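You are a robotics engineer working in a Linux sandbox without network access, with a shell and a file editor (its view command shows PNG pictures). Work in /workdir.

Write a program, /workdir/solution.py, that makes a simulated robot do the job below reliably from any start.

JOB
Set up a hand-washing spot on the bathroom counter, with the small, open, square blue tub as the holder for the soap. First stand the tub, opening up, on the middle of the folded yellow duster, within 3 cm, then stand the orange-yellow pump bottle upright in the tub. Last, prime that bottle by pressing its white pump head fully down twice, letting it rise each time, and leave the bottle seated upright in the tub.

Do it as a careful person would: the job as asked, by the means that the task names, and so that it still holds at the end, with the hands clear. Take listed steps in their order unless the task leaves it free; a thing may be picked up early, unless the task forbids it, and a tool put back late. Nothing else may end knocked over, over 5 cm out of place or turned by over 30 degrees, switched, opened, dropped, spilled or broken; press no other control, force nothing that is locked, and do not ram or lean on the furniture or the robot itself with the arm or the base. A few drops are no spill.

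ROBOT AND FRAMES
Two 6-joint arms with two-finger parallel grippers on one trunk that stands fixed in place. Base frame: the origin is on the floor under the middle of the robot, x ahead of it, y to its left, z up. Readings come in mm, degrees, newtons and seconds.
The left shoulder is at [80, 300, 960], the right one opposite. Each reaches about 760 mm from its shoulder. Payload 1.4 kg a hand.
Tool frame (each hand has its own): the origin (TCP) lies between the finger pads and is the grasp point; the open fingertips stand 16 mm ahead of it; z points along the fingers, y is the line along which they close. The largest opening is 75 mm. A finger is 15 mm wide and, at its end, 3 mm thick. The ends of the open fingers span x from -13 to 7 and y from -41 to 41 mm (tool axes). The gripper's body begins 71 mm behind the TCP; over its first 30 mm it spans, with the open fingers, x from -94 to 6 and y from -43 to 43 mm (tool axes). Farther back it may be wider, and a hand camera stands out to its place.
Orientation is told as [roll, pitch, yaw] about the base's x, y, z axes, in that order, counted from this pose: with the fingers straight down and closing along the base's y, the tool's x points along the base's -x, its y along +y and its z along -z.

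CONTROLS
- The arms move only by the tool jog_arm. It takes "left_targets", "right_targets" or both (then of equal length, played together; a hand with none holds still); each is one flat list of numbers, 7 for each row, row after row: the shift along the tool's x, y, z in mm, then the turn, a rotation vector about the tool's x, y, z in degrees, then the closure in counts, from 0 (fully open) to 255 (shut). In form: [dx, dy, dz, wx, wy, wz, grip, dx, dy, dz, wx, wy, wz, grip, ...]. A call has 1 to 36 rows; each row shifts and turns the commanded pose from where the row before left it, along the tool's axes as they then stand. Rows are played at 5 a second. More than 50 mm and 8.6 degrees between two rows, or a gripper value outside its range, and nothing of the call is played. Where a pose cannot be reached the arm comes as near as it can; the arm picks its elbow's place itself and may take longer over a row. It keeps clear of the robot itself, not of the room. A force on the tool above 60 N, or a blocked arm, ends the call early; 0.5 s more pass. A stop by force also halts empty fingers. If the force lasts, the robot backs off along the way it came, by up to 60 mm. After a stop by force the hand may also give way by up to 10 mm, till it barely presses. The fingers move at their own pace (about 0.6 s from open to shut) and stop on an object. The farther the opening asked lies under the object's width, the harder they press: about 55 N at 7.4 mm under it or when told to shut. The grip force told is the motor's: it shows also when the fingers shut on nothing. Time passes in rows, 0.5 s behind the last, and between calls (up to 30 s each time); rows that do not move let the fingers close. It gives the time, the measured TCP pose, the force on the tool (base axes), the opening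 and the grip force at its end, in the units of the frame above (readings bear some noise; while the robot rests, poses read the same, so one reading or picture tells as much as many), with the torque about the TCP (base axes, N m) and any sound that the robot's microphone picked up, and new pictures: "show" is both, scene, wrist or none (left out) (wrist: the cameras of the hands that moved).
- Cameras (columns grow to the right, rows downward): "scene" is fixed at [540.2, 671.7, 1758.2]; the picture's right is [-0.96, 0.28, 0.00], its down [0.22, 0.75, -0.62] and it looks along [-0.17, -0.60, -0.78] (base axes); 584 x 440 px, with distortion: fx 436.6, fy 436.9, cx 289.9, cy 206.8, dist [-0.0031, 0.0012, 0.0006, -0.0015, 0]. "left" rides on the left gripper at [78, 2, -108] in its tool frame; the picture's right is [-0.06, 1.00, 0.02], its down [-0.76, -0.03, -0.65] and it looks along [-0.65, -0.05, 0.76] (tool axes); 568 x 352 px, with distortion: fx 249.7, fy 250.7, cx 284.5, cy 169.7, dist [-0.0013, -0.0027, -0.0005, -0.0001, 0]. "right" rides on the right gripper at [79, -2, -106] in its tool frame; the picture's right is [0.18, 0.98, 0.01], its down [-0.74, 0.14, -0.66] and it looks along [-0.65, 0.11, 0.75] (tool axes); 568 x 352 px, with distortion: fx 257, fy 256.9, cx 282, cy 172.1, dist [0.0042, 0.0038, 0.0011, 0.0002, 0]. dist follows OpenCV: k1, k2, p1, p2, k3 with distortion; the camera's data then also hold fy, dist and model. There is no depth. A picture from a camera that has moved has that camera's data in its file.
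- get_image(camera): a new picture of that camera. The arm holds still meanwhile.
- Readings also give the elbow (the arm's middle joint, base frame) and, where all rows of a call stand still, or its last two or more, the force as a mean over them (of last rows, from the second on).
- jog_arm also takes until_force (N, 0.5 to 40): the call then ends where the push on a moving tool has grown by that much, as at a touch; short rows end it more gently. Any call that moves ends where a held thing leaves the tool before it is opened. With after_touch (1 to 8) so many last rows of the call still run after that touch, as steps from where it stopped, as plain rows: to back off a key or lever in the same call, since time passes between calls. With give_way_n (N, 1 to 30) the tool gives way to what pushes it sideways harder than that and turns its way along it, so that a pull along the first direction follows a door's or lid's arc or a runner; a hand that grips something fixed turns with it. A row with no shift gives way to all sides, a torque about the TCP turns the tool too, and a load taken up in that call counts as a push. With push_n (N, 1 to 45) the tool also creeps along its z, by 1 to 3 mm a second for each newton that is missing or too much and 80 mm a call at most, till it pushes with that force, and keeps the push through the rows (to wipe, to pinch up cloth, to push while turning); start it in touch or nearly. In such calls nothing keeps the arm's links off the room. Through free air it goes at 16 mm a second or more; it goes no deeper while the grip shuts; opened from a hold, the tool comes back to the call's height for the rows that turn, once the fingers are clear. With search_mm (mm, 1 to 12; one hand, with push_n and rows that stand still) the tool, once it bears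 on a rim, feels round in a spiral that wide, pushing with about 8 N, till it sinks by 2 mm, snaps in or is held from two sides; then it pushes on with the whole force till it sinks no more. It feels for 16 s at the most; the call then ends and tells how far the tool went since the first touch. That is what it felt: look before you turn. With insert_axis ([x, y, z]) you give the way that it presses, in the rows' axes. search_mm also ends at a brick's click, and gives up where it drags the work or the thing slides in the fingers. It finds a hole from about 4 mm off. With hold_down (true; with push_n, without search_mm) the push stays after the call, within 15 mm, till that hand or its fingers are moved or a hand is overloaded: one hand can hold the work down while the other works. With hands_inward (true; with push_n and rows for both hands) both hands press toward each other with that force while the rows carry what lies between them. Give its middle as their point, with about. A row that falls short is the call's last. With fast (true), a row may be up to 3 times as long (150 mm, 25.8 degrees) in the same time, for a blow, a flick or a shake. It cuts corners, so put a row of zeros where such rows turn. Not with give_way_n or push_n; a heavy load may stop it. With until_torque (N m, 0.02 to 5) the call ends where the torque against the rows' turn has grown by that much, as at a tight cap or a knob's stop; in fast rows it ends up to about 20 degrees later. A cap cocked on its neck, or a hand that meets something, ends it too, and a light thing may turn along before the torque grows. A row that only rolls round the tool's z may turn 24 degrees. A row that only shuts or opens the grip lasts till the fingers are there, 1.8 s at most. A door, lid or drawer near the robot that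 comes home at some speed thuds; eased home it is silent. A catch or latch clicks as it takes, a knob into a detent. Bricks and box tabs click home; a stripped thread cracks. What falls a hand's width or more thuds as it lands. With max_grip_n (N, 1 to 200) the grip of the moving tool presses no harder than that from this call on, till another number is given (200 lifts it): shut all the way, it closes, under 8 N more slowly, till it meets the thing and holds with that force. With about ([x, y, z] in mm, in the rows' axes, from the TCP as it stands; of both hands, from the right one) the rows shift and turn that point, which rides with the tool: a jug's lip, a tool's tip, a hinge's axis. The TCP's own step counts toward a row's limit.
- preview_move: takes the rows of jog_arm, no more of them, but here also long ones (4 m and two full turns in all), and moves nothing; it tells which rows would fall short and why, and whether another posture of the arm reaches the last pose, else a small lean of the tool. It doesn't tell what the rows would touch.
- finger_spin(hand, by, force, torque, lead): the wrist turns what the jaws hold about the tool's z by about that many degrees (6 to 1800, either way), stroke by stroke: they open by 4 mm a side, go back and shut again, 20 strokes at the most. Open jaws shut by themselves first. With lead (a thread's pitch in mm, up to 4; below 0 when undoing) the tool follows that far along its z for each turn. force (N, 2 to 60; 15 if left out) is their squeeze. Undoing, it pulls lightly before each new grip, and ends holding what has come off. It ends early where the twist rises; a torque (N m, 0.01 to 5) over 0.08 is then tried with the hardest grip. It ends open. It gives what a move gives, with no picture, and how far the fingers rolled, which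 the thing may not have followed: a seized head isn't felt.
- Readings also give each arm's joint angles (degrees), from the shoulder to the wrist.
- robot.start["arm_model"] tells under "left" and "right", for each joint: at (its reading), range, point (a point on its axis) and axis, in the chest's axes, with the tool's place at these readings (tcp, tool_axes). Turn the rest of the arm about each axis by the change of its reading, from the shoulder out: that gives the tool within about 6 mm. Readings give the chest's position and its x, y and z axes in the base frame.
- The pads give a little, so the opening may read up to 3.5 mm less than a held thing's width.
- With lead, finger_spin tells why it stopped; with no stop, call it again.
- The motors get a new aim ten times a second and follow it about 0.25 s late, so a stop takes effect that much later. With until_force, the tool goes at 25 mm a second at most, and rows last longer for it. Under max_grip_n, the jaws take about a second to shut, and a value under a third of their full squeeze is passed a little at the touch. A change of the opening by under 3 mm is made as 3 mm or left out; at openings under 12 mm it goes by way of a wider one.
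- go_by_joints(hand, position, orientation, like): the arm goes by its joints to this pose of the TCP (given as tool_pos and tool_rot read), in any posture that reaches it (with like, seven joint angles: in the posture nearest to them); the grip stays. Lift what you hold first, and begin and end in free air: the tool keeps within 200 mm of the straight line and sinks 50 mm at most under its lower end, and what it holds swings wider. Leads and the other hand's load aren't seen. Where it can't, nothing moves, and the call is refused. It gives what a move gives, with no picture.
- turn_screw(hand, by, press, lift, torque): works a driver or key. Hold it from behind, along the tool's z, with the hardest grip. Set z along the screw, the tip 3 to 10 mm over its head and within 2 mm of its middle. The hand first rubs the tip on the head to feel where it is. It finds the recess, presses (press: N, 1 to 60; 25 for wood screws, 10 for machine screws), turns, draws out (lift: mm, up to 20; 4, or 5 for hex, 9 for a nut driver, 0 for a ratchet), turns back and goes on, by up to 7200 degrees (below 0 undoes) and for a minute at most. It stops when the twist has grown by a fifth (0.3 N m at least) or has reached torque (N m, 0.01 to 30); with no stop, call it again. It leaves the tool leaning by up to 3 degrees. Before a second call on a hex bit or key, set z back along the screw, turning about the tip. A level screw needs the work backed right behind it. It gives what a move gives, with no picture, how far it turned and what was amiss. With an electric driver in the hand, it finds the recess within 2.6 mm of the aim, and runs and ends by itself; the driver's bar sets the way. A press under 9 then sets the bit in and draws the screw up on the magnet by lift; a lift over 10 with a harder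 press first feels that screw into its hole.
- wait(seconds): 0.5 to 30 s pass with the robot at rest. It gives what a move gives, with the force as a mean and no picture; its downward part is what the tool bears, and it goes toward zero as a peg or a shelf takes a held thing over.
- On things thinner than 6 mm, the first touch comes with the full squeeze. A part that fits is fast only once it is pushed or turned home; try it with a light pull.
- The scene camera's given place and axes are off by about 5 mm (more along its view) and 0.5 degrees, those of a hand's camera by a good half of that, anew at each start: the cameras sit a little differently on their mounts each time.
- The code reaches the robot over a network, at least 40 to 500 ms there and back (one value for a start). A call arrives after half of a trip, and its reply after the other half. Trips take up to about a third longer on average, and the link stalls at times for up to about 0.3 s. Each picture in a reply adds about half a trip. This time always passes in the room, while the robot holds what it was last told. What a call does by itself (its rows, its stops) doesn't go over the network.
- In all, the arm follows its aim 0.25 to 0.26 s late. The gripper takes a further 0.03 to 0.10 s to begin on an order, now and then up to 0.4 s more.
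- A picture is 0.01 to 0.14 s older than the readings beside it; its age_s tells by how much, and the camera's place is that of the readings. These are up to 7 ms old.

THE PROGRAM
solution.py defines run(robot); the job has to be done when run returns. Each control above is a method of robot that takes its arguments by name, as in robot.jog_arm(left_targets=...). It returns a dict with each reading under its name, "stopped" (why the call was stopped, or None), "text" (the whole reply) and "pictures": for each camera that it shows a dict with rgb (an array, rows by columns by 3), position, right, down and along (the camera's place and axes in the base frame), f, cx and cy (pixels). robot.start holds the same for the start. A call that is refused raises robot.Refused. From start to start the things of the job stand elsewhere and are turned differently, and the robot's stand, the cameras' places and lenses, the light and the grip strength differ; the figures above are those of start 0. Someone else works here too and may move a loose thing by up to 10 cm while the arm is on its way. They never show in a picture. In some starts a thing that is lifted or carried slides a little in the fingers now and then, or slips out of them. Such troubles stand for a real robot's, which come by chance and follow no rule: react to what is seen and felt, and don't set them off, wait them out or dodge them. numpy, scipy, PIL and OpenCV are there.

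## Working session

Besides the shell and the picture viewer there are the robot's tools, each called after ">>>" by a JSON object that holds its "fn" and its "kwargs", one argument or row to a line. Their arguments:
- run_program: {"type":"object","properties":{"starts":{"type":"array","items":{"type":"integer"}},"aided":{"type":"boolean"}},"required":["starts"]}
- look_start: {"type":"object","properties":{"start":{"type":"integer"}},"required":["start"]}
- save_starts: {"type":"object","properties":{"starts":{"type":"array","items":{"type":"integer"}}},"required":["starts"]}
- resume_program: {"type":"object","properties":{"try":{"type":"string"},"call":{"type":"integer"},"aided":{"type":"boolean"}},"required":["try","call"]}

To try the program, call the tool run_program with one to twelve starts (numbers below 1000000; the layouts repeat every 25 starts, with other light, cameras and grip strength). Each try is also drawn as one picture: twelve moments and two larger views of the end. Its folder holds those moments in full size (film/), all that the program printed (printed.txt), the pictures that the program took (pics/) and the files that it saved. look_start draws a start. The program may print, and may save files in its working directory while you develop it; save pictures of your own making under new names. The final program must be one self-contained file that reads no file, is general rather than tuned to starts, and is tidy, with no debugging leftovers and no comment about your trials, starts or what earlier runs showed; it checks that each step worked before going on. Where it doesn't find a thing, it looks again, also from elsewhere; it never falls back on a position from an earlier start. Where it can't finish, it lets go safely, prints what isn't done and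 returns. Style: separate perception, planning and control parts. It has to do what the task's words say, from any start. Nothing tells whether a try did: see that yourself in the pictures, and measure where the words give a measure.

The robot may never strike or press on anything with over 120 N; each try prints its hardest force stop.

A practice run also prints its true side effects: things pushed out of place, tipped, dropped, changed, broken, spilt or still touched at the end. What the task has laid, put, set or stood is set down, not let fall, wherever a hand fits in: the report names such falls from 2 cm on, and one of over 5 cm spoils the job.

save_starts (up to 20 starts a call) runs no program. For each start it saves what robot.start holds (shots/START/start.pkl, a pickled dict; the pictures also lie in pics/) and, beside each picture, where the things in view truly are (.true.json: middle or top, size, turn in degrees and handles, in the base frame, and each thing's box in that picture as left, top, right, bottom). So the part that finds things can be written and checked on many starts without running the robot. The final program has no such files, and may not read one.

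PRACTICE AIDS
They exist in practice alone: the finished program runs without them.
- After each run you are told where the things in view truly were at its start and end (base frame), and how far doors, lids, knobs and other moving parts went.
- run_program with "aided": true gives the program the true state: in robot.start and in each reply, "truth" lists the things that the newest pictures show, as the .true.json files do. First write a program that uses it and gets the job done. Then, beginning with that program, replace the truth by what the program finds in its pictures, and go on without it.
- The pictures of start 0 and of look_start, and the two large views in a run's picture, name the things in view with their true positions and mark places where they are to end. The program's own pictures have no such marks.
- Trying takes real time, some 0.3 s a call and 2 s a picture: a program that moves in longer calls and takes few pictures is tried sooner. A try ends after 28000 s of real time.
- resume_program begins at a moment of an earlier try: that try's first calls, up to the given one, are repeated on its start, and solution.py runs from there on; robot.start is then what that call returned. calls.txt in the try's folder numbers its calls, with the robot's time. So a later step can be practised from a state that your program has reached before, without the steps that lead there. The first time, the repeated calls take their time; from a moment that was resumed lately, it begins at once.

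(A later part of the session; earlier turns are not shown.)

```bash
cd /workdir/dev; cat p0_head.py p2_planning.py
```

```text
"""Set up a hand-washing spot: tub on the duster, pump bottle in the tub, pump primed twice.

Lengths are in mm, angles in degrees and forces in N, all in the robot's base frame.
"""
import contextlib
import itertools

import cv2
import numpy as np
from scipy.spatial import cKDTree
from scipy.spatial.transform import Rotation

SIDES = ("left", "right")
UP = np.array([0.0, 0.0, 1.0])
FINGERS_DOWN = np.diag([-1.0, 1.0, -1.0])


class Trouble(Exception):
    """A step did not work."""


def other(side):
    return "right" if side == "left" else "left"


# ======================================================================================
# Geometry
# ======================================================================================

def turn(vector):
    """Rotation matrix of a rotation vector."""
    return cv2.Rodrigues(np.radians(np.asarray(vector, float)))[0]


def turn_vector(matrix):
    return Rotation.from_matrix(matrix).as_rotvec(degrees=True)


def heading(angle):
    """Level unit vector at this angle from the x axis."""
    return np.array([np.cos(np.radians(angle)), np.sin(np.radians(angle)), 0.0])


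def bearing(vector):
    return float(np.degrees(np.arctan2(vector[1], vector[0])))


def level(vector):
    return np.array([vector[0], vector[1], 0.0])


def length(vector):
    return float(np.linalg.norm(vector))


def wrap(angle, period=360.0):
    return (angle + period / 2) % period - period / 2


def ramp(value, low, high):
    return np.clip((value - low) / (high - low), 0, 1)


class Pose:
    """A place and an orientation; `a @ b` chains poses, `pose(points)` maps points."""

    def __init__(self, pos=(0, 0, 0), rot=np.eye(3)):
        self.pos, self.rot = np.array(pos, float), np.array(rot, float)

    def __matmul__(self, other):
        return Pose(self(other.pos), self.rot @ other.rot)

    def __call__(self, points):
        return np.asarray(points, float) @ self.rot.T + self.pos

    def inverse(self):
        return Pose(-self.rot.T @ self.pos, self.rot.T)

    def shifted(self, shift):
        return Pose(self.pos + shift, self.rot)

    def stepped(self, step):
        """Shifted by step[:3] and turned about its own place by step[3:6], in base axes."""
        return Pose(self.pos + step[:3], turn(step[3:6]) @ self.rot)

    def step_to(self, other):
        return np.r_[other.pos - self.pos, turn_vector(other.rot @ self.rot.T)]

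    def lean(self):
        """Angle between the pose's z axis and the vertical."""
        return float(np.degrees(np.arccos(np.clip(self.rot[2, 2], -1, 1))))

    def leaning(self):
        """The least rotation that takes the vertical to the pose's z axis."""
        return turn(self.lean() * heading(bearing(self.rot[:, 2]) + 90))


def attitude(azimuth, tilt):
    """Tool orientation with the fingers raised from straight down by tilt, toward azimuth."""
    return turn([0, 0, azimuth]) @ turn([0, -tilt, 0]) @ FINGERS_DOWN


def tool_reading(reply, side):
    angles = Rotation.from_euler("xyz", reply[side + "_tool_rot"], degrees=True)
    return Pose(reply[side + "_tool_pos"], angles.as_matrix() @ FINGERS_DOWN)


def carry_over(origin, point):
    """Matrix that tells how a small step of a body about origin moves its pose at point."""
    matrix = np.eye(6)
    matrix[:3, 3:] = np.radians(np.cross(np.eye(3), point - origin).T)
    return matrix


# ======================================================================================
# Planning
# ======================================================================================

WIDE_OPEN, WALL_OPENING = 75.0, 34.0
WALL_GRIP_HEIGHT, BOTTLE_GRIP_HEIGHT = 37.0, 86.0
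WEIGHTS = {"tub": 0.5, "bottle": 3.0}
# The heel of each hand: the straight front edge of a finger's base plate, between the open
# fingers. It is close to the soft wrist, which suits it for pressing the pump, and the pump's
# nozzle has room beside it whichever way it points.
HEEL = {"left": np.array([4.0, 4.0, -61.5]), "right": np.array([4.0, -4.0, -61.5])}
PRESS_FORCES = range(8, 49, 4)


class Kinematics:
    """One arm's joint model, as told at the start."""

    JOINTS = [0, 1, 3, 4, 5, 6]
    LEAST_ELBOW_BEND = 33.0
    MOST_WIND_UP = 32.3  # an arm whose tool is turned farther from its command counts as blocked
    STIFFNESS = np.array([80, 80, 80, 10, 10, 10]) * 1000 * np.radians(1) ** 2  # N mm per square degree

    def __init__(self, start, side):
        model = start["arm_model"][side]
        chest = Pose(start["chest position"], np.array(start["chest axes"]).T)
        self.home = np.array(model["at"])[self.JOINTS]
        self.low, self.high = (np.array(model["range"])[self.JOINTS] + [4, -4]).T
        self.low[2] = self.LEAST_ELBOW_BEND
        self.points = chest(np.array(model["point"])[self.JOINTS])
        axes = np.array(model["axis"])[self.JOINTS] @ chest.rot.T
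        self.axes = axes / np.linalg.norm(axes, axis=1, keepdims=True)
        self.tool = chest @ Pose(model["tcp"], Rotation.from_matrix(np.array(model["tool_axes"]).T).as_matrix())

    def forward(self, joints):
        """The tool's pose, and how it steps per degree of each joint."""
        link, points, axes = Pose(), [], []
        for point, axis, angle in zip(self.points, self.axes, joints - self.home):
            points.append(link(point))
            axes.append(link.rot @ axis)
            rotation = turn(axis * angle)
            link = link @ Pose(point - rotation @ point, rotation)
        tool = link @ self.tool
        return tool, np.c_[np.radians(np.cross(axes, tool.pos - np.array(points))), axes].T

    def inverse(self, target, guess=None):
        """Joint angles that reach the target, or None."""
        joints = self.home if guess is None else guess
        scale = np.array([1, 1, 1, 4, 4, 4.0])
        for _ in range(16):
            tool, jacobian = self.forward(joints)
            miss, jacobian = scale * tool.step_to(target), scale[:, None] * jacobian
            if length(miss) < 0.5:
                return joints
            change = np.linalg.solve(jacobian.T @ jacobian + 0.02 * np.eye(6), jacobian.T @ miss)
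            joints = np.clip(joints + change * min(1, 25 / np.abs(change).max()), self.low, self.high)
        return None

    def wound_up(self, joints, force, point):
        """The joint command with which the arm, held at these angles, pushes with force at a tool point."""
        tool, jacobian = self.forward(joints)
        return joints + force @ (carry_over(tool.pos, tool(point)) @ jacobian)[:3] / self.STIFFNESS

    def pressing(self, pose, force, point):
        """The command with which the tool at pose presses down at one of its points, with the force
        or as hard as it can. It rolls forward over that point as far as it must to spare the wrist."""
        options, axis = [(0, 0, pose)], heading(self.azimuth(pose.pos) + 90)
        for roll in range(-10, 15):
            rotation = turn(roll * axis) @ pose.rot
            joints = self.inverse(Pose(pose(point) - rotation @ point, rotation))
            if joints is not None:
                per_newton = self.wound_up(joints, -UP, point) - joints
                most = min(force, self.MOST_WIND_UP / abs(per_newton[1:4].sum()))
                options.append((most, -abs(roll), self.forward(joints + most * per_newton)[0]))
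        return max(options, key=lambda option: option[:2])[2]

    def azimuth(self, point):
        return bearing(point - self.points[0])


def hand_spheres(opening):
    """The hand as spheres (x, y, z, radius) in the tool frame: fingers, body, wrist and camera."""
    finger = [(3, 1, 13, 3), (-4, 1, 12, 3), (2, 2, 2, 4), (-7, 2, 0, 4), (1, 4, -12, 5), (-11, 4, -16, 5),
              (0, 7, -28, 7), (-20, 6, -34, 6), (-2, 10, -46, 9), (-30, 8, -50, 8),
              (-3, 11, -64, 10), (-30, 11, -66, 10), (-55, 10, -66, 10), (-80, 10, -70, 10)]
    spheres = [(x, sign * (opening / 2 + y), z, r) for x, y, z, r in finger for sign in (-1, 1)]
    spheres += [(x, y, -86, 15) for x in (-9, -32, -56, -79) for y in (-32, 0, 32)]
    spheres += [(-44, 0, z, 36) for z in (-120, -150, -180)] + [(-60, 0, -215, 50)]
    spheres += [(x, 0, -130, 8) for x in (10, 35, 60)] + [(90, 0, -119, 19)]
    return np.array(spheres, float)


def box_distance(points, half, height):
    beyond = np.abs(points - height / 2 * UP) - [half, half, height / 2]
    return np.linalg.norm(np.maximum(beyond, 0), axis=1) + np.minimum(beyond.max(1), 0)


def cylinder_distance(points, radius, bottom, top):
    beyond = np.c_[np.hypot(points[:, 0], points[:, 1]) - radius,
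                   np.maximum(bottom - points[:, 2], points[:, 2] - top)]
    return np.linalg.norm(np.maximum(beyond, 0), axis=1) + np.minimum(beyond.max(1), 0)


def thing_distance(thing, points):
    """Distance of points from a thing; the pump's nozzle counts as pointing every way."""
    local = thing.nominal(np.zeros(9), points)
    if thing.name == "duster":
        return box_distance(local, DUSTER_HALF, DUSTER_HEIGHT)
    if thing.name == "tub":
        hollow = box_distance(local - TUB_FLOOR * UP, TUB_HALF - TUB_WALL, 500)
        return np.maximum(box_distance(local, TUB_HALF, TUB_HEIGHT), -hollow)
    return np.minimum.reduce([cylinder_distance(local, BOTTLE_RADIUS, 0, BOTTLE_SHOULDER - 4),
                              cylinder_distance(local, COLLAR_RADIUS, 0, PUMP_TOP),
                              cylinder_distance(local, NOZZLE_REACH, PUMP_TOP - 12, PUMP_TOP)])


def between(start, end, shift=20.0, angle=6.0):
    """Evenly spaced poses on the straight way from start (left out) to end."""
    step = start.step_to(end)
    count = max(1, int(np.ceil(max(length(step[:3]) / shift, length(step[3:]) / angle))))
    return [start.stepped(step * (i + 1) / count) for i in range(count)]


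class Grasp:
    """A way to take a thing: the tub by the middle of a wall, the bottle round its body.
    The hand's poses follow the thing's newest estimate."""

    def __init__(self, thing, side, azimuth, tilt, wall=0):
        self.thing, self.side, self.azimuth, self.tilt, self.wall = thing, side, azimuth, tilt, wall
        self.opening = WALL_OPENING if wall else WIDE_OPEN

    def pose(self):
        thing, azimuth, spot = self.thing, self.azimuth, BOTTLE_GRIP_HEIGHT * UP
        if self.wall:
            yaw = bearing(thing.pose.rot[:, 0])
            azimuth += wrap(yaw - azimuth, 90)
            spot = (TUB_HALF - TUB_WALL / 2) * heading(azimuth - yaw + 90 * self.wall) + WALL_GRIP_HEIGHT * UP
        return Pose(thing.body(points=spot), thing.pose.leaning() @ attitude(azimuth, self.tilt))

    def approach(self, pose):
        """A look-out pose, a pose just clear of the thing, and pose itself."""
        offsets = ((-70, 0, 75), (-12, 0, 48)) if self.wall else ((-115, 0, 25), (-62, 0, 8))
        return [pose @ Pose(offset @ attitude(0, self.tilt)) for offset in offsets] + [pose]


class Planner:
    """Chooses grasps, places and routes that the arms reach and that keep clear of things."""

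    def __init__(self, start, world):
        self.world = world
        self.arms = {side: Kinematics(start, side) for side in SIDES}

    def joints(self, side, pose, guess=None):
        return self.arms[side].inverse(pose @ self.world.error[side].inverse(), guess)

    def reaches(self, side, poses):
        joints = None
        for pose in poses:
            joints = self.joints(side, pose, joints)
            if joints is None:
                return False
        return True

    def nearest_side(self, point):
        return min(SIDES, key=lambda side: length(point - self.arms[side].points[0]))

    def drawn_in(self, point, reach, most):
        """The point, moved by no more than most toward the nearest shoulder if it lies beyond reach."""
        way = level(point - self.arms[self.nearest_side(point)].points[0])
        return point - np.clip(length(way) - reach, 0, most) * way / length(way)

    def distance(self, points, ignore=()):
        """Distance of points from the things and the clutter."""
        world = self.world
        gaps = [thing_distance(thing, points) for thing in world.things if thing.found and thing not in ignore]
        return np.minimum.reduce(gaps + [world.clutter.distance(points, world.counter)])

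    def clearance(self, side, poses, opening, ignore=()):
        """Least gap that the hand and its load keep at each of these poses."""
        world, spheres = self.world, hand_spheres(opening)
        for thing in world.things:
            if thing.holder == side:
                outer = thing.points[:: max(1, len(thing.points) // 70)]
                load = thing.in_hand(np.r_[outer, outer * [1, 1, 0.5]])
                spheres, ignore = np.r_[spheres, np.c_[load, np.full(len(load), 3)]], (*ignore, thing)
        points = np.concatenate([pose(spheres[:, :3]) for pose in poses])
        other_hand = world.tool(other(side))([-30, 0, -90])
        shoulder = self.arms[side].points[1]
        gaps = np.minimum.reduce([self.distance(points, ignore), points[:, 2] - world.counter + 6,
                                  np.linalg.norm(points - other_hand, axis=1) - 125,
                                  (points - shoulder)[:, [0, 2]].max(1) - 60])
        return (gaps.reshape(len(poses), -1) - spheres[:, 3]).min(1)

    def park_pose(self, side):
        """Drawn back to the side, out of the scene camera's way, looking over the counter."""
        sign = 1 if side == "left" else -1
        shoulder = self.arms[side].points[1]
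        return Pose(shoulder + [165, sign * 100, 75], attitude(-sign * 22, 35))

    def search_poses(self, side):
        """Other places before the counter from which a hand's camera overlooks it."""
        sign = 1 if side == "left" else -1
        shoulder = self.arms[side].points[1]
        return [Pose(shoulder + [ahead, sign * out, up], attitude(sign * azimuth, tilt))
                for ahead, out, up, azimuth, tilt in ((210, 0, 130, 15, 25), (220, -140, 110, -45, 30))]

    def route(self, side, goal, opening, anyway=False):
        """Via poses, ending with goal, of a short and low way that keeps clear of everything;
        with anyway, as clear as can be."""
        start = self.world.tool(side)
        loaded = any(thing.holder == side for thing in self.world.things)
        middle = start.stepped(start.step_to(goal) / 2)
        options = [(0, [goal])]
        for back, up in itertools.product((0, 30, 60, 90, 120, 160), (0, 30, 70, 120, 180)):
            shift, price = np.array([-back, 0, up]), back + (2 if loaded else 0.8) * up
            first, second, third = (pose.shifted(shift) for pose in (start, middle, goal))
            options += [(price + 1, [second, goal]), (1.3 * price + 2, [first, goal]),
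                        (1.3 * price + 2, [third, goal]), (1.5 * price + 3, [first, third, goal])]
        at_ends = self.clearance(side, [start, goal], opening)
        best, least = None, np.inf
        for price, vias in sorted(options, key=lambda option: option[0]):
            if price >= least:
                break
            poses = [pose for a, b in zip([start] + vias, vias) for pose in between(a, b)]
            places = np.array([pose.pos for pose in poses])
            wanted = np.minimum.reduce([gap - 2 + 0.2 * np.linalg.norm(places - end.pos, axis=1)
                                        for gap, end in zip(at_ends, (start, goal))])
            gaps = self.clearance(side, poses, opening)
            price += 40 * max(0, (np.minimum(wanted, 24) - gaps).max())
            clear = anyway or (gaps > np.minimum(wanted - 6, 3)).all()
            if price < least and clear and self.reaches(side, poses):
                best, least = vias, price
        if best is None:
            raise Trouble(f"no clear way for the {side} hand")
        return best

    def grasps(self, thing, side):
        """Feasible grasps of the thing where it stands, as (price, grasp), cheapest first."""
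        radial = self.arms[side].azimuth(thing.pose.pos)
        if thing is self.world.tub:
            along = wrap(bearing(thing.pose.rot[:, 0]) - radial, 90)
            swings = [swing for swing in (along - 90, along, along + 90) if abs(swing) < 65]
            options = [Grasp(thing, side, radial + swing, tilt, wall)
                       for swing in swings for tilt in (25, 35, 43, 50) for wall in (-1, 1)]
        else:
            options = [Grasp(thing, side, radial + swing, 69) for swing in range(-60, 61, 10)]
        priced = []
        for grasp in options:
            poses = grasp.approach(grasp.pose())
            gap = self.clearance(side, poses, grasp.opening, ignore=(thing,)).min()
            if gap > 2 and self.reaches(side, poses + [poses[-1].shifted(self.reserve(thing, radial))]):
                price = 0.3 * abs(grasp.azimuth - radial) + 0.5 * grasp.tilt + 4 * max(0, 25 - gap)
                priced.append((price, grasp))
        return sorted(priced, key=lambda option: option[0])

    def reserve(self, thing, azimuth):
        """A shift up and outward that the arm must still manage at a grasp or a release."""
        return 12 * heading(azimuth) + (40 if thing is self.world.tub else 80) * UP

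    def release_pose(self, in_hand, spot, azimuth):
        """Tool pose, facing azimuth, that stands a thing held like this upright on the spot."""
        hand = in_hand.inverse()
        return Pose(spot, turn([0, 0, azimuth + 90 - bearing(hand.rot[:, 1])])) @ hand

    def release(self, grasp, spot):
        """The cheapest azimuth at which the hand can leave the thing on the spot, as (price, azimuth)."""
        thing, side = grasp.thing, grasp.side
        in_hand = thing.in_hand if thing.holder else grasp.pose().inverse() @ thing.pose
        radial = self.arms[side].azimuth(spot)
        options = []
        for swing in range(-50, 51, 10):
            poses = grasp.approach(self.release_pose(in_hand, spot, radial + swing))
            gap = self.clearance(side, poses, grasp.opening, ignore=(thing,)).min()
            if gap > 2:
                options.append((0.3 * abs(swing) + 4 * max(0, 20 - gap), radial + swing, poses))
        for price, azimuth, poses in sorted(options, key=lambda option: option[0]):
            if self.reaches(side, [poses[-1].shifted(self.reserve(thing, radial))] + poses):
                return price, azimuth
        return np.inf, None

    def direct_transfer(self, thing, spot, grasps):
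        best = (np.inf, None, None)
        for price, grasp in grasps:
            if price < best[0]:
                more, azimuth = self.release(grasp, spot)
                best = min(best, (price + more, grasp, azimuth), key=lambda option: option[0])
        return best

    def transfer(self, thing, spot):
        """The next leg of bringing the thing to the spot, as (grasp, relay, azimuth). The relay is
        None for the spot itself, else a free place from which the other hand can take over."""
        grasps = {side: self.grasps(thing, side) for side in SIDES}
        least, grasp, azimuth = self.direct_transfer(thing, spot, grasps["left"] + grasps["right"])
        best = (grasp, None, azimuth)
        taker = self.nearest_side(spot)
        workable = 0
        for price, place in self.relay_places(thing, spot, taker):
            if price + 40 >= least or workable == 4:
                break
            first, grasp, azimuth = self.direct_transfer(thing, place, grasps[other(taker)])
            if grasp is None:
                continue
            stood, in_hand = thing.pose, grasp.pose().inverse() @ thing.pose
            thing.pose = self.release_pose(in_hand, place, azimuth) @ in_hand
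            second = self.direct_transfer(thing, spot, self.grasps(thing, taker))[0]
            thing.pose = stood
            workable += second < np.inf
            if price + first + second < least:
                least, best = price + first + second, (grasp, place, azimuth)
        if best[0] is None:
            raise Trouble(f"no hand can bring the {thing.name} there")
        return best

    def relay_places(self, thing, spot, taker):
        """Free places as (price, place): on the duster, or on the counter, which is sure to
        extend between the thing and the spot and behind that line."""
        world = self.world
        way = level(spot - thing.pose.pos)
        places = [(0.05 * along + 0.3 * abs(behind), (thing,),
                   level(thing.pose.pos) + way * along / length(way) + [behind, 0, world.counter])
                  for along in np.arange(20, length(way), 20) for behind in (-15, 0, 20, 40, 70)]
        if thing is world.tub:
            places += [(25, (thing, world.duster), world.duster.pose([x, y, DUSTER_HEIGHT]))
                       for x, y in itertools.product((-45, 0, 45), repeat=2)]
        rim = np.hypot(thing.points[:, 0], thing.points[:, 1]).max()
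        shoulder = self.arms[taker].points[0]
        farthest = min(670, length(level(thing.pose.pos - shoulder)) - 15)
        priced = []
        for price, ignore, place in places:
            gap = self.distance(place + np.outer((5, 30, 55), UP), ignore).min() - rim
            reach = length(level(place - shoulder))
            if gap > 0 and reach < farthest:
                priced.append((30 + price + 2 * max(0, 35 - gap) + 0.5 * max(0, reach - 580), place))
        return sorted(priced, key=lambda option: option[0])[:30]

    def refuge(self, grasp, origin):
        """A free place near origin, and an azimuth, to put the grasped thing aside. The counter is
        sure to extend from there toward the robot's middle and away from the robot."""
        thing = grasp.thing
        rim = np.hypot(thing.points[:, 0], thing.points[:, 1]).max()
        inward = -np.copysign(1, origin[1]) * np.arange(-60, 241, 30)
        shifts = sorted(itertools.product((0, 30, 60), inward, (0,)), key=length)
        for place in level(origin) + self.world.counter * UP + shifts:
            if self.distance(place + np.outer((5, 30, 55), UP), (thing,)).min() > rim:
                azimuth = self.release(grasp, place)[1]
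                if azimuth is not None:
                    return place, azimuth
        raise Trouble(f"there is no room to set the {thing.name} down")

    def press_pose(self, side, tilt):
        """Tool pose with the heel of the hand on the middle of the pump head."""
        head = self.world.bottle.body(points=PUMP_TOP * UP)
        rotation = attitude(self.arms[side].azimuth(head), tilt)
        return Pose(head - rotation @ HEEL[side], rotation)

    def press_approach(self, side, tilt):
        """A look-out pose, a pose that scoops the fingertips over the nozzle, and one over the head."""
        pose, scoop = self.press_pose(side, tilt), self.press_pose(side, 72)
        back = -heading(self.arms[side].azimuth(pose.pos))
        return [pose.shifted(105 * back + 45 * UP), scoop.shifted(55 * back + 48 * UP),
                pose.shifted((5 + 13 / np.tan(np.radians(tilt))) * UP)]

    def presser(self):
        """The side and the least tilt with which a hand reaches the pump; steep hands press hardest."""
        first = self.nearest_side(self.world.bottle.pose.pos)
        for tilt, side in itertools.product(range(30, 66, 3), (first, other(first))):
            if self.reaches(side, self.press_approach(side, tilt) + [self.press_pose(side, tilt)]):
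                return side, tilt
        raise Trouble("no hand reaches the pump")
```

```bash
cd /workdir/dev; cat p1_perception.py
```

```text
# ======================================================================================
# Perception
# ======================================================================================

# Nominal shapes; the actual size and proportions are estimated from the pictures.
TUB_HALF, TUB_HEIGHT, TUB_WALL, TUB_FLOOR = 47.3, 55.0, 3.0, 4.0
DUSTER_HALF, DUSTER_HEIGHT, DUSTER_GIVE = 97.5, 19.0, 3.0
BOTTLE_RADIUS, BOTTLE_SHOULDER, COLLAR_RADIUS, COLLAR_TOP = 27.6, 121.3, 12.2, 136.0
PUMP_TOP, PUMP_STROKE, NOZZLE_REACH = 170.0, 12.0, 35.0
BOTTLE_PROFILE = ((0, 0.9), (4, 0.97), (10, 1), (100, 1), (108, 0.93), (113, 0.82),
                  (117, 0.67), (BOTTLE_SHOULDER, 0.43))


def slab_points(half, height, chamfer):
    ticks = np.linspace(chamfer - half, half - chamfer, 9)
    return np.array([point for tick in ticks for side in (-half, half) for z in (0, height)
                     for point in ((tick, side, z), (side, tick, z))])


def lathe_points(radius, profile):
    return np.array([radius * share * heading(angle) + z * UP
                     for z, share in profile for angle in range(0, 360, 12)])


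def sample(image, pixels):
    pixels = pixels.astype(np.float32)
    return cv2.remap(image, pixels[..., 0], pixels[..., 1], cv2.INTER_LINEAR,
                     borderMode=cv2.BORDER_REPLICATE)


def inner_depth(mask):
    """Each pixel's distance from the edge of the mask."""
    return cv2.distanceTransform(np.pad(np.uint8(mask), 1), cv2.DIST_L2, 5)[1:-1, 1:-1].copy()


class View:
    """One picture: its lens, and for each thing a map of how well the pixels match its colour."""

    def __init__(self, picture):
        axes = np.array([picture["right"], picture["down"], picture["along"]]).T
        self.told = Pose(picture["position"], Rotation.from_matrix(axes).as_matrix())
        self.pose = self.told
        self.focal = np.array([picture["f"], picture.get("fy", picture["f"])])
        self.centre = np.array([picture["cx"], picture["cy"]])
        self.distortion = picture.get("dist", np.zeros(5))
        self.rgb = np.asarray(picture["rgb"], np.float32)
        self.size = np.array(self.rgb.shape[1::-1])

        logs = np.log(cv2.GaussianBlur(self.rgb, (0, 0), 0.7) + 8)
        red, blue, light = logs[..., 0] - logs[..., 1], logs[..., 2] - logs[..., 1], logs[..., 1]
        plain = (np.abs(red - 0.13) < 0.2) & (np.abs(blue + 0.13) < 0.2)
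        plain |= not plain.any()
        plain &= light >= np.percentile(light[plain], 60)
        red, blue, light = (c - np.median(c[plain]) for c in (red, blue, light))
        hue = np.degrees(np.arctan2(red, -blue))
        self.hue, self.tint, self.light = hue, np.hypot(red, blue), light
        self.colour = {
            "tub": ramp(blue - red, 0.2, 0.5) * ramp(-red, 0.06, 0.16) * ramp(blue + red, -0.25, -0.12),
            "bottle": ramp(red - blue, 0.2, 0.55) * ramp(hue, 8, 15),
            "duster": ramp(-blue, 0.15, 0.5) * ramp(hue, 22, 15),
        }
        grey = ramp(np.hypot(red + 0.07, blue - 0.1), 0.3, 0.2) * ramp(self.colour["tub"], 0.7, 0.4)
        self.robot = grey * ramp(-light, 0.55, 0.8)
        self.white = grey * ramp(blue - red + 0.2 * np.maximum(light, 0), 0.03, 0.09)

    def project(self, points):
        local = self.pose.inverse()(points)
        x, y = (local[:, :2] / np.maximum(local[:, 2:], 1.0)).T
        k1, k2, p1, p2, k3 = self.distortion
        r2 = np.minimum(x * x + y * y, 3.0)
        gain = 1 + r2 * (k1 + r2 * (k2 + r2 * k3)) + np.clip(2 * (p1 * y + p2 * x), -0.05, 0.05)
        return np.c_[x * gain + p2 * r2, y * gain + p1 * r2] * self.focal + self.centre

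    def inside(self, pixels, border=4):
        return np.all((pixels > border) & (pixels < self.size - 1 - border), axis=-1)

    def silhouette(self, points):
        """Those points, in order, that form the outline of their convex hull."""
        local = self.pose.inverse()(points)
        ahead = local[:, 2] > 20
        if ahead.sum() < 4:
            return points[:0]
        flat = (local[ahead, :2] / local[ahead, 2:]).astype(np.float32)
        return points[ahead][cv2.convexHull(flat, returnPoints=False).ravel()]

    def cover(self, points, grow=0):
        """Mask of the pixels that a convex body covers."""
        mask = np.zeros(self.rgb.shape[:2], np.float32)
        corners = self.silhouette(points)
        if len(corners):
            polygon = np.int32(np.clip(self.project(corners), -1e4, 1e4).round())
            cv2.fillPoly(mask, [polygon], 1)
            cv2.polylines(mask, [polygon], True, 1, 2 * grow + 1)
        return mask

    def covers(self, points, pixels, margin):
        """Which of these pixels lie inside a convex body's outline by more than the margin."""
        polygon = np.float32(self.project(self.silhouette(points)))
        return np.array([len(polygon) > 2 and cv2.pointPolygonTest(polygon, pixel, True) > margin
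                         for pixel in pixels.tolist()], bool)

    def see_through_tub(self, duster):
        """Before the duster the translucent tub turns dull, so there it reaches as far as the yellow."""
        blue, yellow = self.colour["tub"], np.maximum(self.colour["duster"], self.colour["bottle"])
        backdrop = inner_depth(self.cover(duster.body())) > 4
        backdrop &= inner_depth(blue < 0.5) < inner_depth(self.robot < 0.4)
        self.colour["tub"] = np.maximum(blue, backdrop * (1 - yellow))

    def prominence(self, thing):
        """How many pixels of the thing's colour lie where it is expected."""
        return (self.cover(thing.body()) * self.colour[thing.name]).sum() if thing.found else 0

    def outline(self, points, count=100):
        """Evenly spread points of a convex body's outline, with their pixels and outward normals."""
        corners = self.silhouette(points)
        if len(corners) < 3:
            return points[:0], np.zeros((0, 2)), np.zeros((0, 2))
        loop = np.r_[corners, corners[:1]]
        local = self.pose.inverse()(loop)
        way = np.r_[0, np.cumsum(np.linalg.norm(np.diff(local[:, :2] / local[:, 2:], axis=0), axis=1))]
        weighted = np.c_[loop, np.ones(len(loop))] / local[:, 2:]

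        def at(places):
            mixed = np.stack([np.interp(places, way, column) for column in weighted.T], axis=1)
            return mixed[:, :3] / mixed[:, 3:]

        spacing = min(way[-1] / count, 0.024)
        places = np.arange(spacing / 2, way[-1] - 1e-4, spacing)
        spots = at(places)
        pixels = self.project(spots)
        tangent = self.project(at(places + 1e-4)) - pixels
        normals = tangent[:, ::-1] * [1, -1] / (np.linalg.norm(tangent, axis=1, keepdims=True) + 1e-12)
        keep = self.inside(pixels)
        return spots[keep], pixels[keep], normals[keep]

    def find_edges(self, name, pixels, normals, reach):
        """Along each normal, the place where the thing's colour ends, and whether there is one."""
        offsets = np.arange(-reach - 4, reach + 5)
        profile = sample(self.colour[name], pixels[:, None] + normals[:, None] * offsets[:, None])
        drop = cv2.filter2D(profile, -1, np.array([[1, 1, 1, 1, 0, -1, -1, -1, -1]]) / 4)[:, 4:-4]
        offsets = offsets[4:-4]
        best = np.argmax(drop - 0.1 * np.abs(offsets) / reach, axis=1)
        edges = pixels + normals * offsets[best][:, None]

        colours = sample(self.rgb, edges[:, None] + normals[:, None] * np.arange(-3, 3.1, 0.5)[:, None])
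        outer = colours[:, -2:].mean(1)
        contrast = colours[:, :2].mean(1) - outer
        share = np.einsum("ijk,ik->ij", colours - outer[:, None], contrast)
        share = np.clip(share / (contrast ** 2 + 1).sum(1, keepdims=True), 0, 1)
        edges = edges + normals * 6.5 * (share.mean(1, keepdims=True) - 0.45)
        return edges, (drop[np.arange(len(best)), best] > 0.3) & self.inside(edges)

    def patches(self, name):
        """Middles and radii of the largest discs that fit into a thing's colour."""
        mask = cv2.morphologyEx(np.uint8(self.colour[name] > 0.5), cv2.MORPH_CLOSE, np.ones((5, 5), np.uint8))
        depth = inner_depth(mask)
        for _ in range(14):
            _, radius, _, middle = cv2.minMaxLoc(depth)
            if radius < 3:
                return
            yield np.array(middle), radius
            cv2.circle(depth, middle, int(1.3 * radius), 0, -1)

    def fingertip(self, guess, span=24):
        """Pixel of the dark fingertip that points up the picture near guess, or None."""
        corner = np.int32(guess.round()) - span
        if not self.inside(guess, span + 1):
            return None
        patch = self.rgb[corner[1]:corner[1] + 2 * span, corner[0]:corner[0] + 2 * span].mean(2)
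        patch = cv2.resize(patch, None, fx=4, fy=4, interpolation=cv2.INTER_CUBIC)
        mask = np.uint8(patch < np.mean(np.percentile(patch, (8, 55))))
        mask = cv2.morphologyEx(mask, cv2.MORPH_OPEN, cv2.getStructuringElement(cv2.MORPH_ELLIPSE, (17, 17)))
        count, labels, stats, _ = cv2.connectedComponentsWithStats(mask)
        if count < 2:
            return None
        rows, columns = np.nonzero(labels == 1 + np.argmax(stats[1:, cv2.CC_STAT_AREA]))
        tip = corner + (np.array([columns[rows < rows.min() + 8].mean(), rows.min()]) - 1.5) / 4
        return tip if length(tip - guess) < 0.8 * span else None


def mount_error(view, mount, opening):
    """How far a hand camera sits from its told mount, judged by the fingertips, or None."""
    view.pose = mount
    tips = np.array([[6.5, sign * (opening / 2 + 1.5), 16.0] for sign in (-1, 1)])
    expected = view.project(tips)
    found = [view.fingertip(pixel) for pixel in expected]
    if any(tip is None for tip in found):
        return None
    slope = np.array([(view.project(tips - axis) - expected).ravel() for axis in np.eye(3)]).T
    miss = (np.array(found) - expected).ravel()
    shift = np.linalg.solve(slope.T @ slope + 0.05 * np.eye(3), slope.T @ miss)
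    return shift if length(slope @ shift - miss) < 2 and length(shift) < 14 else None


class Thing:
    """A convex body. Its pose is that of the middle of its foot; stretch is in percent
    (overall size, and the two ways in which its plan can be oblong)."""

    def __init__(self, name, points, stretch_spread, yaw_spread):
        self.name, self.points = name, points
        self.stretch_spread, self.yaw_spread = np.array(stretch_spread), yaw_spread
        self.pose, self.stretch = Pose(), np.zeros(3)
        self.found = False
        self.seen_by = set()
        self.holder = self.in_hand = None

    def oblong(self, step, points):
        """How the oblong plan displaces these points of the nominal shape."""
        along, across = (self.stretch[1:] + step[7:]) / 100
        return points @ np.array([[along, across, 0], [across, -along, 0], [0, 0, 0]])

    def body(self, step=np.zeros(9), points=None):
        """Points of the nominal shape in the base frame, after a step of pose and stretch."""
        points = self.points if points is None else np.asarray(points, float)
        size = 1 + (self.stretch[0] + step[6]) / 100
        return self.pose.stepped(step)(size * (points + self.oblong(step, points)))

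    def nominal(self, step, spots):
        """The inverse of body."""
        points = local = self.pose.stepped(step).inverse()(spots) / (1 + (self.stretch[0] + step[6]) / 100)
        for _ in range(5):
            points = local - self.oblong(step, points)
        return points

    def outline(self, view, step):
        """Spots on the body at which its colour ends, with their pixels and outward normals."""
        return view.outline(self.body(step))

    def plain(self, step, spots):
        """Which of these spots on the body are sure to show the thing's colour."""
        return np.ones(len(spots), bool)

    def likeness(self, view, step):
        """From 0 to 1: how well the picture agrees in more than outline and colour."""
        return 1.0

    def pixel_slopes(self, view, step, spots):
        """How the pixels of these spots on the body move with each entry of the step."""
        local = self.nominal(step, spots)
        moved = np.concatenate([self.body(step + 0.01 * axis, local) for axis in np.eye(10, 9)])
        pixels = view.project(moved).reshape(10, -1, 2)
        return (pixels[:9] - pixels[9]) / 0.01


class Bottle(Thing):
    """The oval body has a white label low down, and grows round toward the white collar and pump."""

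    COLLAR = lathe_points(COLLAR_RADIUS, ((BOTTLE_SHOULDER, 1), (COLLAR_TOP, 1)))

    def outline(self, view, step):
        """Seen from above, the collar cuts a notch into the body's outline."""
        body, collar = self.body(step), self.body(step, self.COLLAR)
        outer = view.outline(body)
        if self.nominal(step, view.pose.pos)[2] < COLLAR_TOP:
            return outer
        spots, pixels, normals = view.outline(collar, 20)
        keep = np.r_[~view.covers(collar, outer[1], -2), view.covers(body, pixels, 4)]
        return [np.concatenate(parts)[keep] for parts in zip(outer, (spots, pixels, -normals))]

    def oblong(self, step, points):
        return super().oblong(step, points) * ramp(points[..., 2:], 123, 105)

    def plain(self, step, spots):
        height = self.nominal(step, spots)[:, 2]
        return (height > 36) & (height < 114)

    def likeness(self, view, step):
        def along_axis(image, heights, unseen_value):
            pixels = view.project(self.body(step, np.outer(heights, UP)))[None]
            unseen = (sample(view.robot, pixels) > 0.4) | ~view.inside(pixels)
            return np.where(unseen, unseen_value, sample(image, pixels)).mean()

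        top = along_axis(view.white, (128, 131, 135, 161, 165, 168), 0.5)
        orange = along_axis(ramp(view.hue, 6, 20), range(60, 105, 3), 0.8)
        foot = along_axis(np.maximum.reduce([view.white, view.colour["bottle"], view.colour["tub"]]),
                          range(0, 40, 4), 0.8)
        return float((0.3 + 0.7 * top) * orange * (0.3 + 0.7 * foot))


class Sighting:
    """The fit of a thing's outline to one picture, begun at a step from its expected state."""

    def __init__(self, view, thing, hidden, prior, step, reaches):
        self.step, self.share, self.matches = step, 0.0, 0
        for reach in reaches:
            spots, pixels, normals = thing.outline(view, self.step)
            if len(spots) < 15:
                return
            edges, good = view.find_edges(thing.name, pixels, normals, reach)
            beside = normals[:, None] * np.array([-1, 2, 4])[:, None]
            plain = thing.plain(self.step, spots)
            good &= (sample(hidden, edges[:, None] + beside).max(1) < 0.4) & (plain | (reach <= 5))
            if good.sum() < 12:
                return
            miss = ((edges - pixels) * normals).sum(1)[good]
            slopes = np.einsum("kij,ij->ik", thing.pixel_slopes(view, self.step, spots[good]), normals[good])
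            blur = max(0.8, reach / 4)
            weights = 0.25 / blur ** 2 / (1 + (miss / blur) ** 2)
< truncated lines 299-303 >
... edges[good]
        self.matches = int((np.abs(miss) < 1.5).sum())
        area = view.cover(thing.body(self.step)) * (hidden < 0.4)
        filled = (area * (view.colour[thing.name] > 0.3)).sum() / (area.sum() + 1)
        self.share = min(self.matches / in_sight.sum(), 1.6 * filled)

    def merit(self):
        """How good the fit is; 0 if it doesn't convince."""
        return np.sqrt(self.matches) * self.share * (self.matches >= 22 and self.share >= 0.5)


class Clutter:
    """A height map of whatever else stands on the counter, carved down by every view."""

    CELL = 8.0

    def __init__(self):
        x, y = np.meshgrid(np.arange(420, 820, self.CELL), np.arange(-560, 560, self.CELL))
        self.ground = np.stack([x, y, 0 * x], axis=-1)
        self.height = np.full(x.shape, np.inf)
        self.tree = None

    def carve(self, view, counter, things):
        known = np.maximum.reduce([view.robot] + [view.cover(thing.body(), 3) for thing in things])
        occupied = np.maximum(ramp(view.tint, 0.1, 0.18), known)
        heights = np.arange(4, 130, self.CELL)
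        points = (self.ground.reshape(-1, 1, 3) + np.outer(counter + heights, UP)).reshape(-1, 3)
        pixels = view.project(points).reshape(-1, len(heights), 2)
        solid = (sample(occupied, pixels) > 0.5) | ~view.inside(pixels)
        height = np.cumprod(solid, axis=1).sum(1) * self.CELL
        ahead = view.pose.inverse()(points[::len(heights)])[:, 2] > 20
        seen = ahead & view.inside(pixels[:, 0]) & (sample(known, pixels[:, :1])[:, 0] < 0.3)
        self.height = np.minimum(self.height, np.where(seen, height, np.inf).reshape(self.height.shape))
        self.tree = None

    def distance(self, points, counter):
        if self.tree is None:
            height = np.float32(np.where(np.isfinite(self.height), self.height, 0))
            height = cv2.morphologyEx(height, cv2.MORPH_OPEN, cv2.getStructuringElement(cv2.MORPH_CROSS, (3, 3)))
            layers = [self.ground[height > z] + z * UP for z in np.arange(4, 130, self.CELL)]
            self.tree = cKDTree(np.concatenate(layers + [-1e4 * UP[None]]))
        return self.tree.query(points - counter * UP, distance_upper_bound=90)[0] - self.CELL / 2


class World:
    """A Kalman filter over the counter's height, the things, and the errors of the scene
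    camera's and the hands' told poses. Estimating them together keeps each hand accurate
    relative to what its own camera sees."""

    HAND_DRIFT = np.array([3.5, 3.5, 3.5, 0.7, 0.7, 0.7])

    def __init__(self, start):
        self.tub = Thing("tub", slab_points(TUB_HALF, TUB_HEIGHT, 1.5), (1.5, 5, 0.05), 30)
        self.bottle = Bottle("bottle", lathe_points(BOTTLE_RADIUS, BOTTLE_PROFILE), (1.5, 6, 6), 0.1)
        self.duster = Thing("duster", slab_points(DUSTER_HALF, DUSTER_HEIGHT, 4), (2, 1.5, 0.5), 30)
        self.things = (self.duster, self.tub, self.bottle)
        spreads = {"counter": [40], "scene": [5, 5, 10, 0.5, 0.5, 0.5]}
        spreads.update({side: [6, 6, 6, 3, 3, 3] for side in SIDES})
        spreads.update({thing.name: [0] * 6 + list(thing.stretch_spread) for thing in self.things})
        ends = np.cumsum([len(spread) for spread in spreads.values()])
        self.index = {name: np.arange(end - len(spreads[name]), end) for name, end in zip(spreads, ends)}
        self.covariance = np.diag(np.concatenate(list(spreads.values())) ** 2.0)

        self.told = {side: tool_reading(start, side) for side in SIDES}
        self.error = {name: Pose() for name in ("scene",) + SIDES}
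        self.mount = {"scene": Pose()}
        self.mount_errors = {side: [] for side in SIDES}
        self.opening = {side: start[side + "_width"] for side in SIDES}
        self.elbow = {side: start[side + "_elbow"] for side in SIDES}
        for side in SIDES:
            self.true_up_mount(side, View(start["pictures"][side]))
        self.views = {}
        self.clutter = Clutter()
        self.counter = start["chest position"][2] - 80.0
        for thing in self.things:
            thing.pose = Pose([500, 0, self.counter])
            self.rest(thing, 0, 300)
            self.loosen(thing.name, self.upset(thing))

    def tool(self, side):
        """Where the hand truly is."""
        return self.told[side] @ self.error[side]

    def mask_arms(self, view):
        """In the scene view, the robot is the forearms and whatever is dark about the hands."""
        box = np.array(list(itertools.product((-1, 1), repeat=3)))
        hands = [self.tool(side)(box * [115, 70, 160] - [0, 0, 135]) for side in SIDES]
        forearms = [np.r_[self.elbow[side] + 26 * box, self.tool(side)([-44, 0, -240]) + 26 * box]
                    for side in SIDES]
        view.robot = np.maximum.reduce([view.robot * view.cover(hand) for hand in hands]
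                                       + [view.cover(forearm) for forearm in forearms])

    def true_up_mount(self, side, view):
        mount, errors = self.told[side].inverse() @ view.told, self.mount_errors[side]
        if len(errors) < 5 and self.opening[side] > 70:
            error = mount_error(view, mount, self.opening[side])
            errors += [] if error is None else [error]
        self.mount[side] = mount.shifted(np.median(errors, axis=0)) if errors else mount

    def tie(self, thing, rows, spread):
        """Make the uncertainty of a thing's pose that of rows @ state, plus its own spread."""
        index = self.index[thing.name][:6]
        change = np.eye(len(self.covariance))
        change[index] = rows
        self.covariance = change @ self.covariance @ change.T
        self.covariance[index, index] += np.square(spread)

    def rest(self, thing, height, spread):
        """The thing stands upright, this high above the counter and within spread of its place."""
        thing.holder = None
        thing.pose = Pose(level(thing.pose.pos) + (self.counter + height) * UP,
                          turn([0, 0, bearing(thing.pose.rot[:, 0])]))
        rows = np.zeros((6, len(self.covariance)))
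        rows[[0, 1, 5], self.index[thing.name][[0, 1, 5]]] = 1
        rows[2, self.index["counter"]] = 1
        sink, lean = (2.5, 1.5) if height else (0.5, 0.2)
        self.tie(thing, rows, [spread, spread, sink, lean, lean, 0.1 * thing.yaw_spread])

    def hold(self, thing, side):
        """The thing rides with this hand. The oval bottle swivels as the jaws first close on it."""
        if thing is self.bottle and not thing.holder:
            self.loosen(thing.name, [0] * 7 + list(thing.stretch_spread[1:]))
        thing.holder, thing.in_hand = side, self.tool(side).inverse() @ thing.pose

    def upset(self, thing):
        """Spread by which a thing may have been moved, or have slid in the hand, unnoticed."""
        if thing.holder:
            return [10, 10, 10, 10, 10, 0.1 * thing.yaw_spread]
        return [60, 60, 0, 0, 0, thing.yaw_spread, 0, *thing.stretch_spread[1:]]

    def doubt(self, name, spread):
        """The covariance that this spread in the first entries of a part of the state adds."""
        variances = np.zeros(len(self.covariance))
        variances[self.index[name][:len(spread)]] = np.square(spread)
        return np.diag(variances)

    def loosen(self, name, spread):
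        self.covariance = self.covariance + self.doubt(name, spread)

    def strain(self, side):
        """A changing push bends the arm and sinks what it pushes on into the duster."""
        self.loosen(side, 1.5 * self.HAND_DRIFT)

    def frame_rows(self, name, point):
        """How the state's errors move something at point that rides on a hand or the scene camera."""
        rows = np.zeros((6, len(self.covariance)))
        rows[:, self.index[name]] = (carry_over(self.tool(name).pos, point)
                                     @ np.kron(np.eye(2), self.told[name].rot))
        return rows

    def follow(self, reply):
        """Take in the hands' readings; their errors drift as the posture changes."""
        for side in SIDES:
            told = tool_reading(reply, side)
            step = self.told[side].step_to(told)
            way = (length(step[:3]) + 3 * length(step[3:])) / 100
            self.loosen(side, np.sqrt(way) * self.HAND_DRIFT)
            self.told[side] = told
            self.opening[side], self.elbow[side] = reply[side + "_width"], reply[side + "_elbow"]
        for thing in self.things:
            if thing.holder:
                thing.pose = self.tool(thing.holder) @ thing.in_hand
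                self.tie(thing, self.frame_rows(thing.holder, thing.pose.pos),
                         [2, 2, 2, 1.5, 1.5, 0.05 * thing.yaw_spread])

    def observe(self, pictures, wanted=None):
        """Take in pictures of one moment, the scene camera's first, for one thing or all."""
        for thing in self.things:
            thing.seen_by = set()
            self.loosen(thing.name, [0.7, 0.7, 0, 0, 0, 0.01 * thing.yaw_spread])
        for name in ("scene",) + SIDES:
            if name not in pictures:
                continue
            view = self.views[name] = View(pictures[name])
            if name == "scene":
                self.told[name] = view.told
            else:
                self.true_up_mount(name, view)
            view.pose = self.tool(name) @ self.mount[name]
            if name == "scene":
                self.mask_arms(view)
            for thing in [wanted] if wanted else sorted(self.things, key=view.prominence, reverse=True):
                if self.locate(thing, name, view):
                    thing.found = True
                    thing.seen_by.add(name)
                    view.pose = self.tool(name) @ self.mount[name]
        for thing in self.things:
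            if thing.holder:
                self.hold(thing, thing.holder)

    def map_clutter(self):
        """Draw the clutter map afresh from each camera's newest picture."""
        self.clutter = Clutter()
        for view in self.views.values():
            self.clutter.carve(view, self.counter, [thing for thing in self.things if thing.found])

    def hidden(self, thing, view):
        """Where the thing's outline may be covered by the robot or another thing."""
        mask = view.robot
        away = heading(bearing(thing.pose.pos - view.pose.pos))
        farthest = 0 if thing is self.bottle else ((thing.body() - thing.pose.pos) @ away).max()
        for rival in (self.tub, self.bottle):
            if rival is not thing and rival.found:
                nearer = rival.body()[(rival.body() - thing.pose.pos) @ away < farthest]
                mask = np.maximum(mask, view.cover(nearer, 2) * (view.colour[thing.name] < 0.5))
        return mask

    def seeds(self, thing, view, spread):
        """Steps that would put the thing on a patch of its colour, somewhere within reach."""
        middle = thing.points.mean(0, keepdims=True)
        for pixel, radius in view.patches(thing.name):
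            step = np.zeros(9)
            for _ in range(4):
                spot = thing.body(step, middle)
                slopes = thing.pixel_slopes(view, step, spot)[:, 0].T
                gain = spread @ slopes.T @ np.linalg.inv(slopes @ spread @ slopes.T + 25 * np.eye(2))
                step = gain @ (pixel - view.project(spot)[0] + slopes @ step)
            x, y, _ = thing.pose.pos + step[:3]
            if step @ np.linalg.solve(spread, step) > 25 or not (250 < x < 760 and abs(y) < 560):
                continue
            if length(step[:2]) > max(100, 2.3 * np.sqrt(spread[0, 0])):
                continue
            if 0.4 < radius / (inner_depth(view.cover(thing.body(step))).max() + 0.1) < 1.7:
                for yaw in (0, 30, -30) if thing.yaw_spread > 1 and not thing.holder else (0,):
                    yield step + yaw * np.eye(9)[5]

    def locate(self, thing, camera, view):
        """Find the thing in the view and correct the state by it; tells whether it was seen.
        A surprise is put down to the thing, or, if another camera has just seen it, to this camera,
        unless that has just been checked against another thing."""
        rows = np.zeros((9, len(self.covariance)))
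        rows[:, self.index[thing.name]] = np.eye(9)
        rows[:6] -= self.frame_rows(camera, thing.pose.pos)
        model_error = np.diag(np.square([0.6, 0.6, 0.6, 0.6, 0.6, 0.6, 1.5, 1.2, 1.2]))
        tight = rows @ self.covariance @ rows.T + model_error
        confirmed = thing.seen_by and camera != thing.holder
        settled = confirmed and any(camera in rival.seen_by for rival in self.things if not rival.holder)
        surprise = (camera, 3 * self.HAND_DRIFT) if confirmed else (thing.name, self.upset(thing))
        loose = tight + rows @ self.doubt(*surprise) @ rows.T
        hidden = self.hidden(thing, view)
        if thing is self.tub and camera == "scene" and self.duster.seen_by:
            view.see_through_tub(self.duster)

        def fit(spread, step, reaches):
            return Sighting(view, thing, hidden, np.linalg.inv(spread), step, reaches)

        def evidence(spread):
            return best.pull @ np.linalg.solve(best.information + np.linalg.inv(spread), best.pull)

        wide = (12, 12, 8, 5, 3, 3) if camera == "scene" else (30, 20, 12, 8, 5, 3, 3)
        expected = [fit(tight, np.zeros(9), reaches) for reaches in (wide, wide[-3:]) if thing.found]
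        fits = [(1.15 * found.merit(), found) for found in expected]
        if not settled and not any(found.merit() and found.share > 0.75 for found in expected):
            for step in self.seeds(thing, view, loose):
                found = fit(loose, step, wide)
                if thing.found and length(found.step[:3]) < 25:
                    fits.append((found.merit(), found))
                elif found.matches >= 40 and (likeness := thing.likeness(view, found.step)) > 0.4:
                    fits.append((likeness * found.merit(), found))
        merit, best = max(fits, key=lambda option: option[0], default=(0, None))
        if not merit:
            return False
        spread = tight
        if evidence(loose) - evidence(tight) > 16:
            if settled:
                return False
            self.loosen(*surprise)
            spread = loose
        remaining = np.linalg.inv(best.information + np.linalg.inv(spread))
        gain = np.linalg.solve(spread, rows @ self.covariance).T
        self.covariance = self.covariance - gain @ (spread - remaining) @ gain.T
        self.correct(gain @ remaining @ best.pull)
        return True

    def correct(self, change):
        self.covariance = (self.covariance + self.covariance.T) / 2
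        self.counter += change[self.index["counter"]].item()
        for name, error in self.error.items():
            self.error[name] = error.stepped(change[self.index[name]])
        for thing in self.things:
            step = change[self.index[thing.name]]
            thing.pose, thing.stretch = thing.pose.stepped(step), thing.stretch + step[6:]
```

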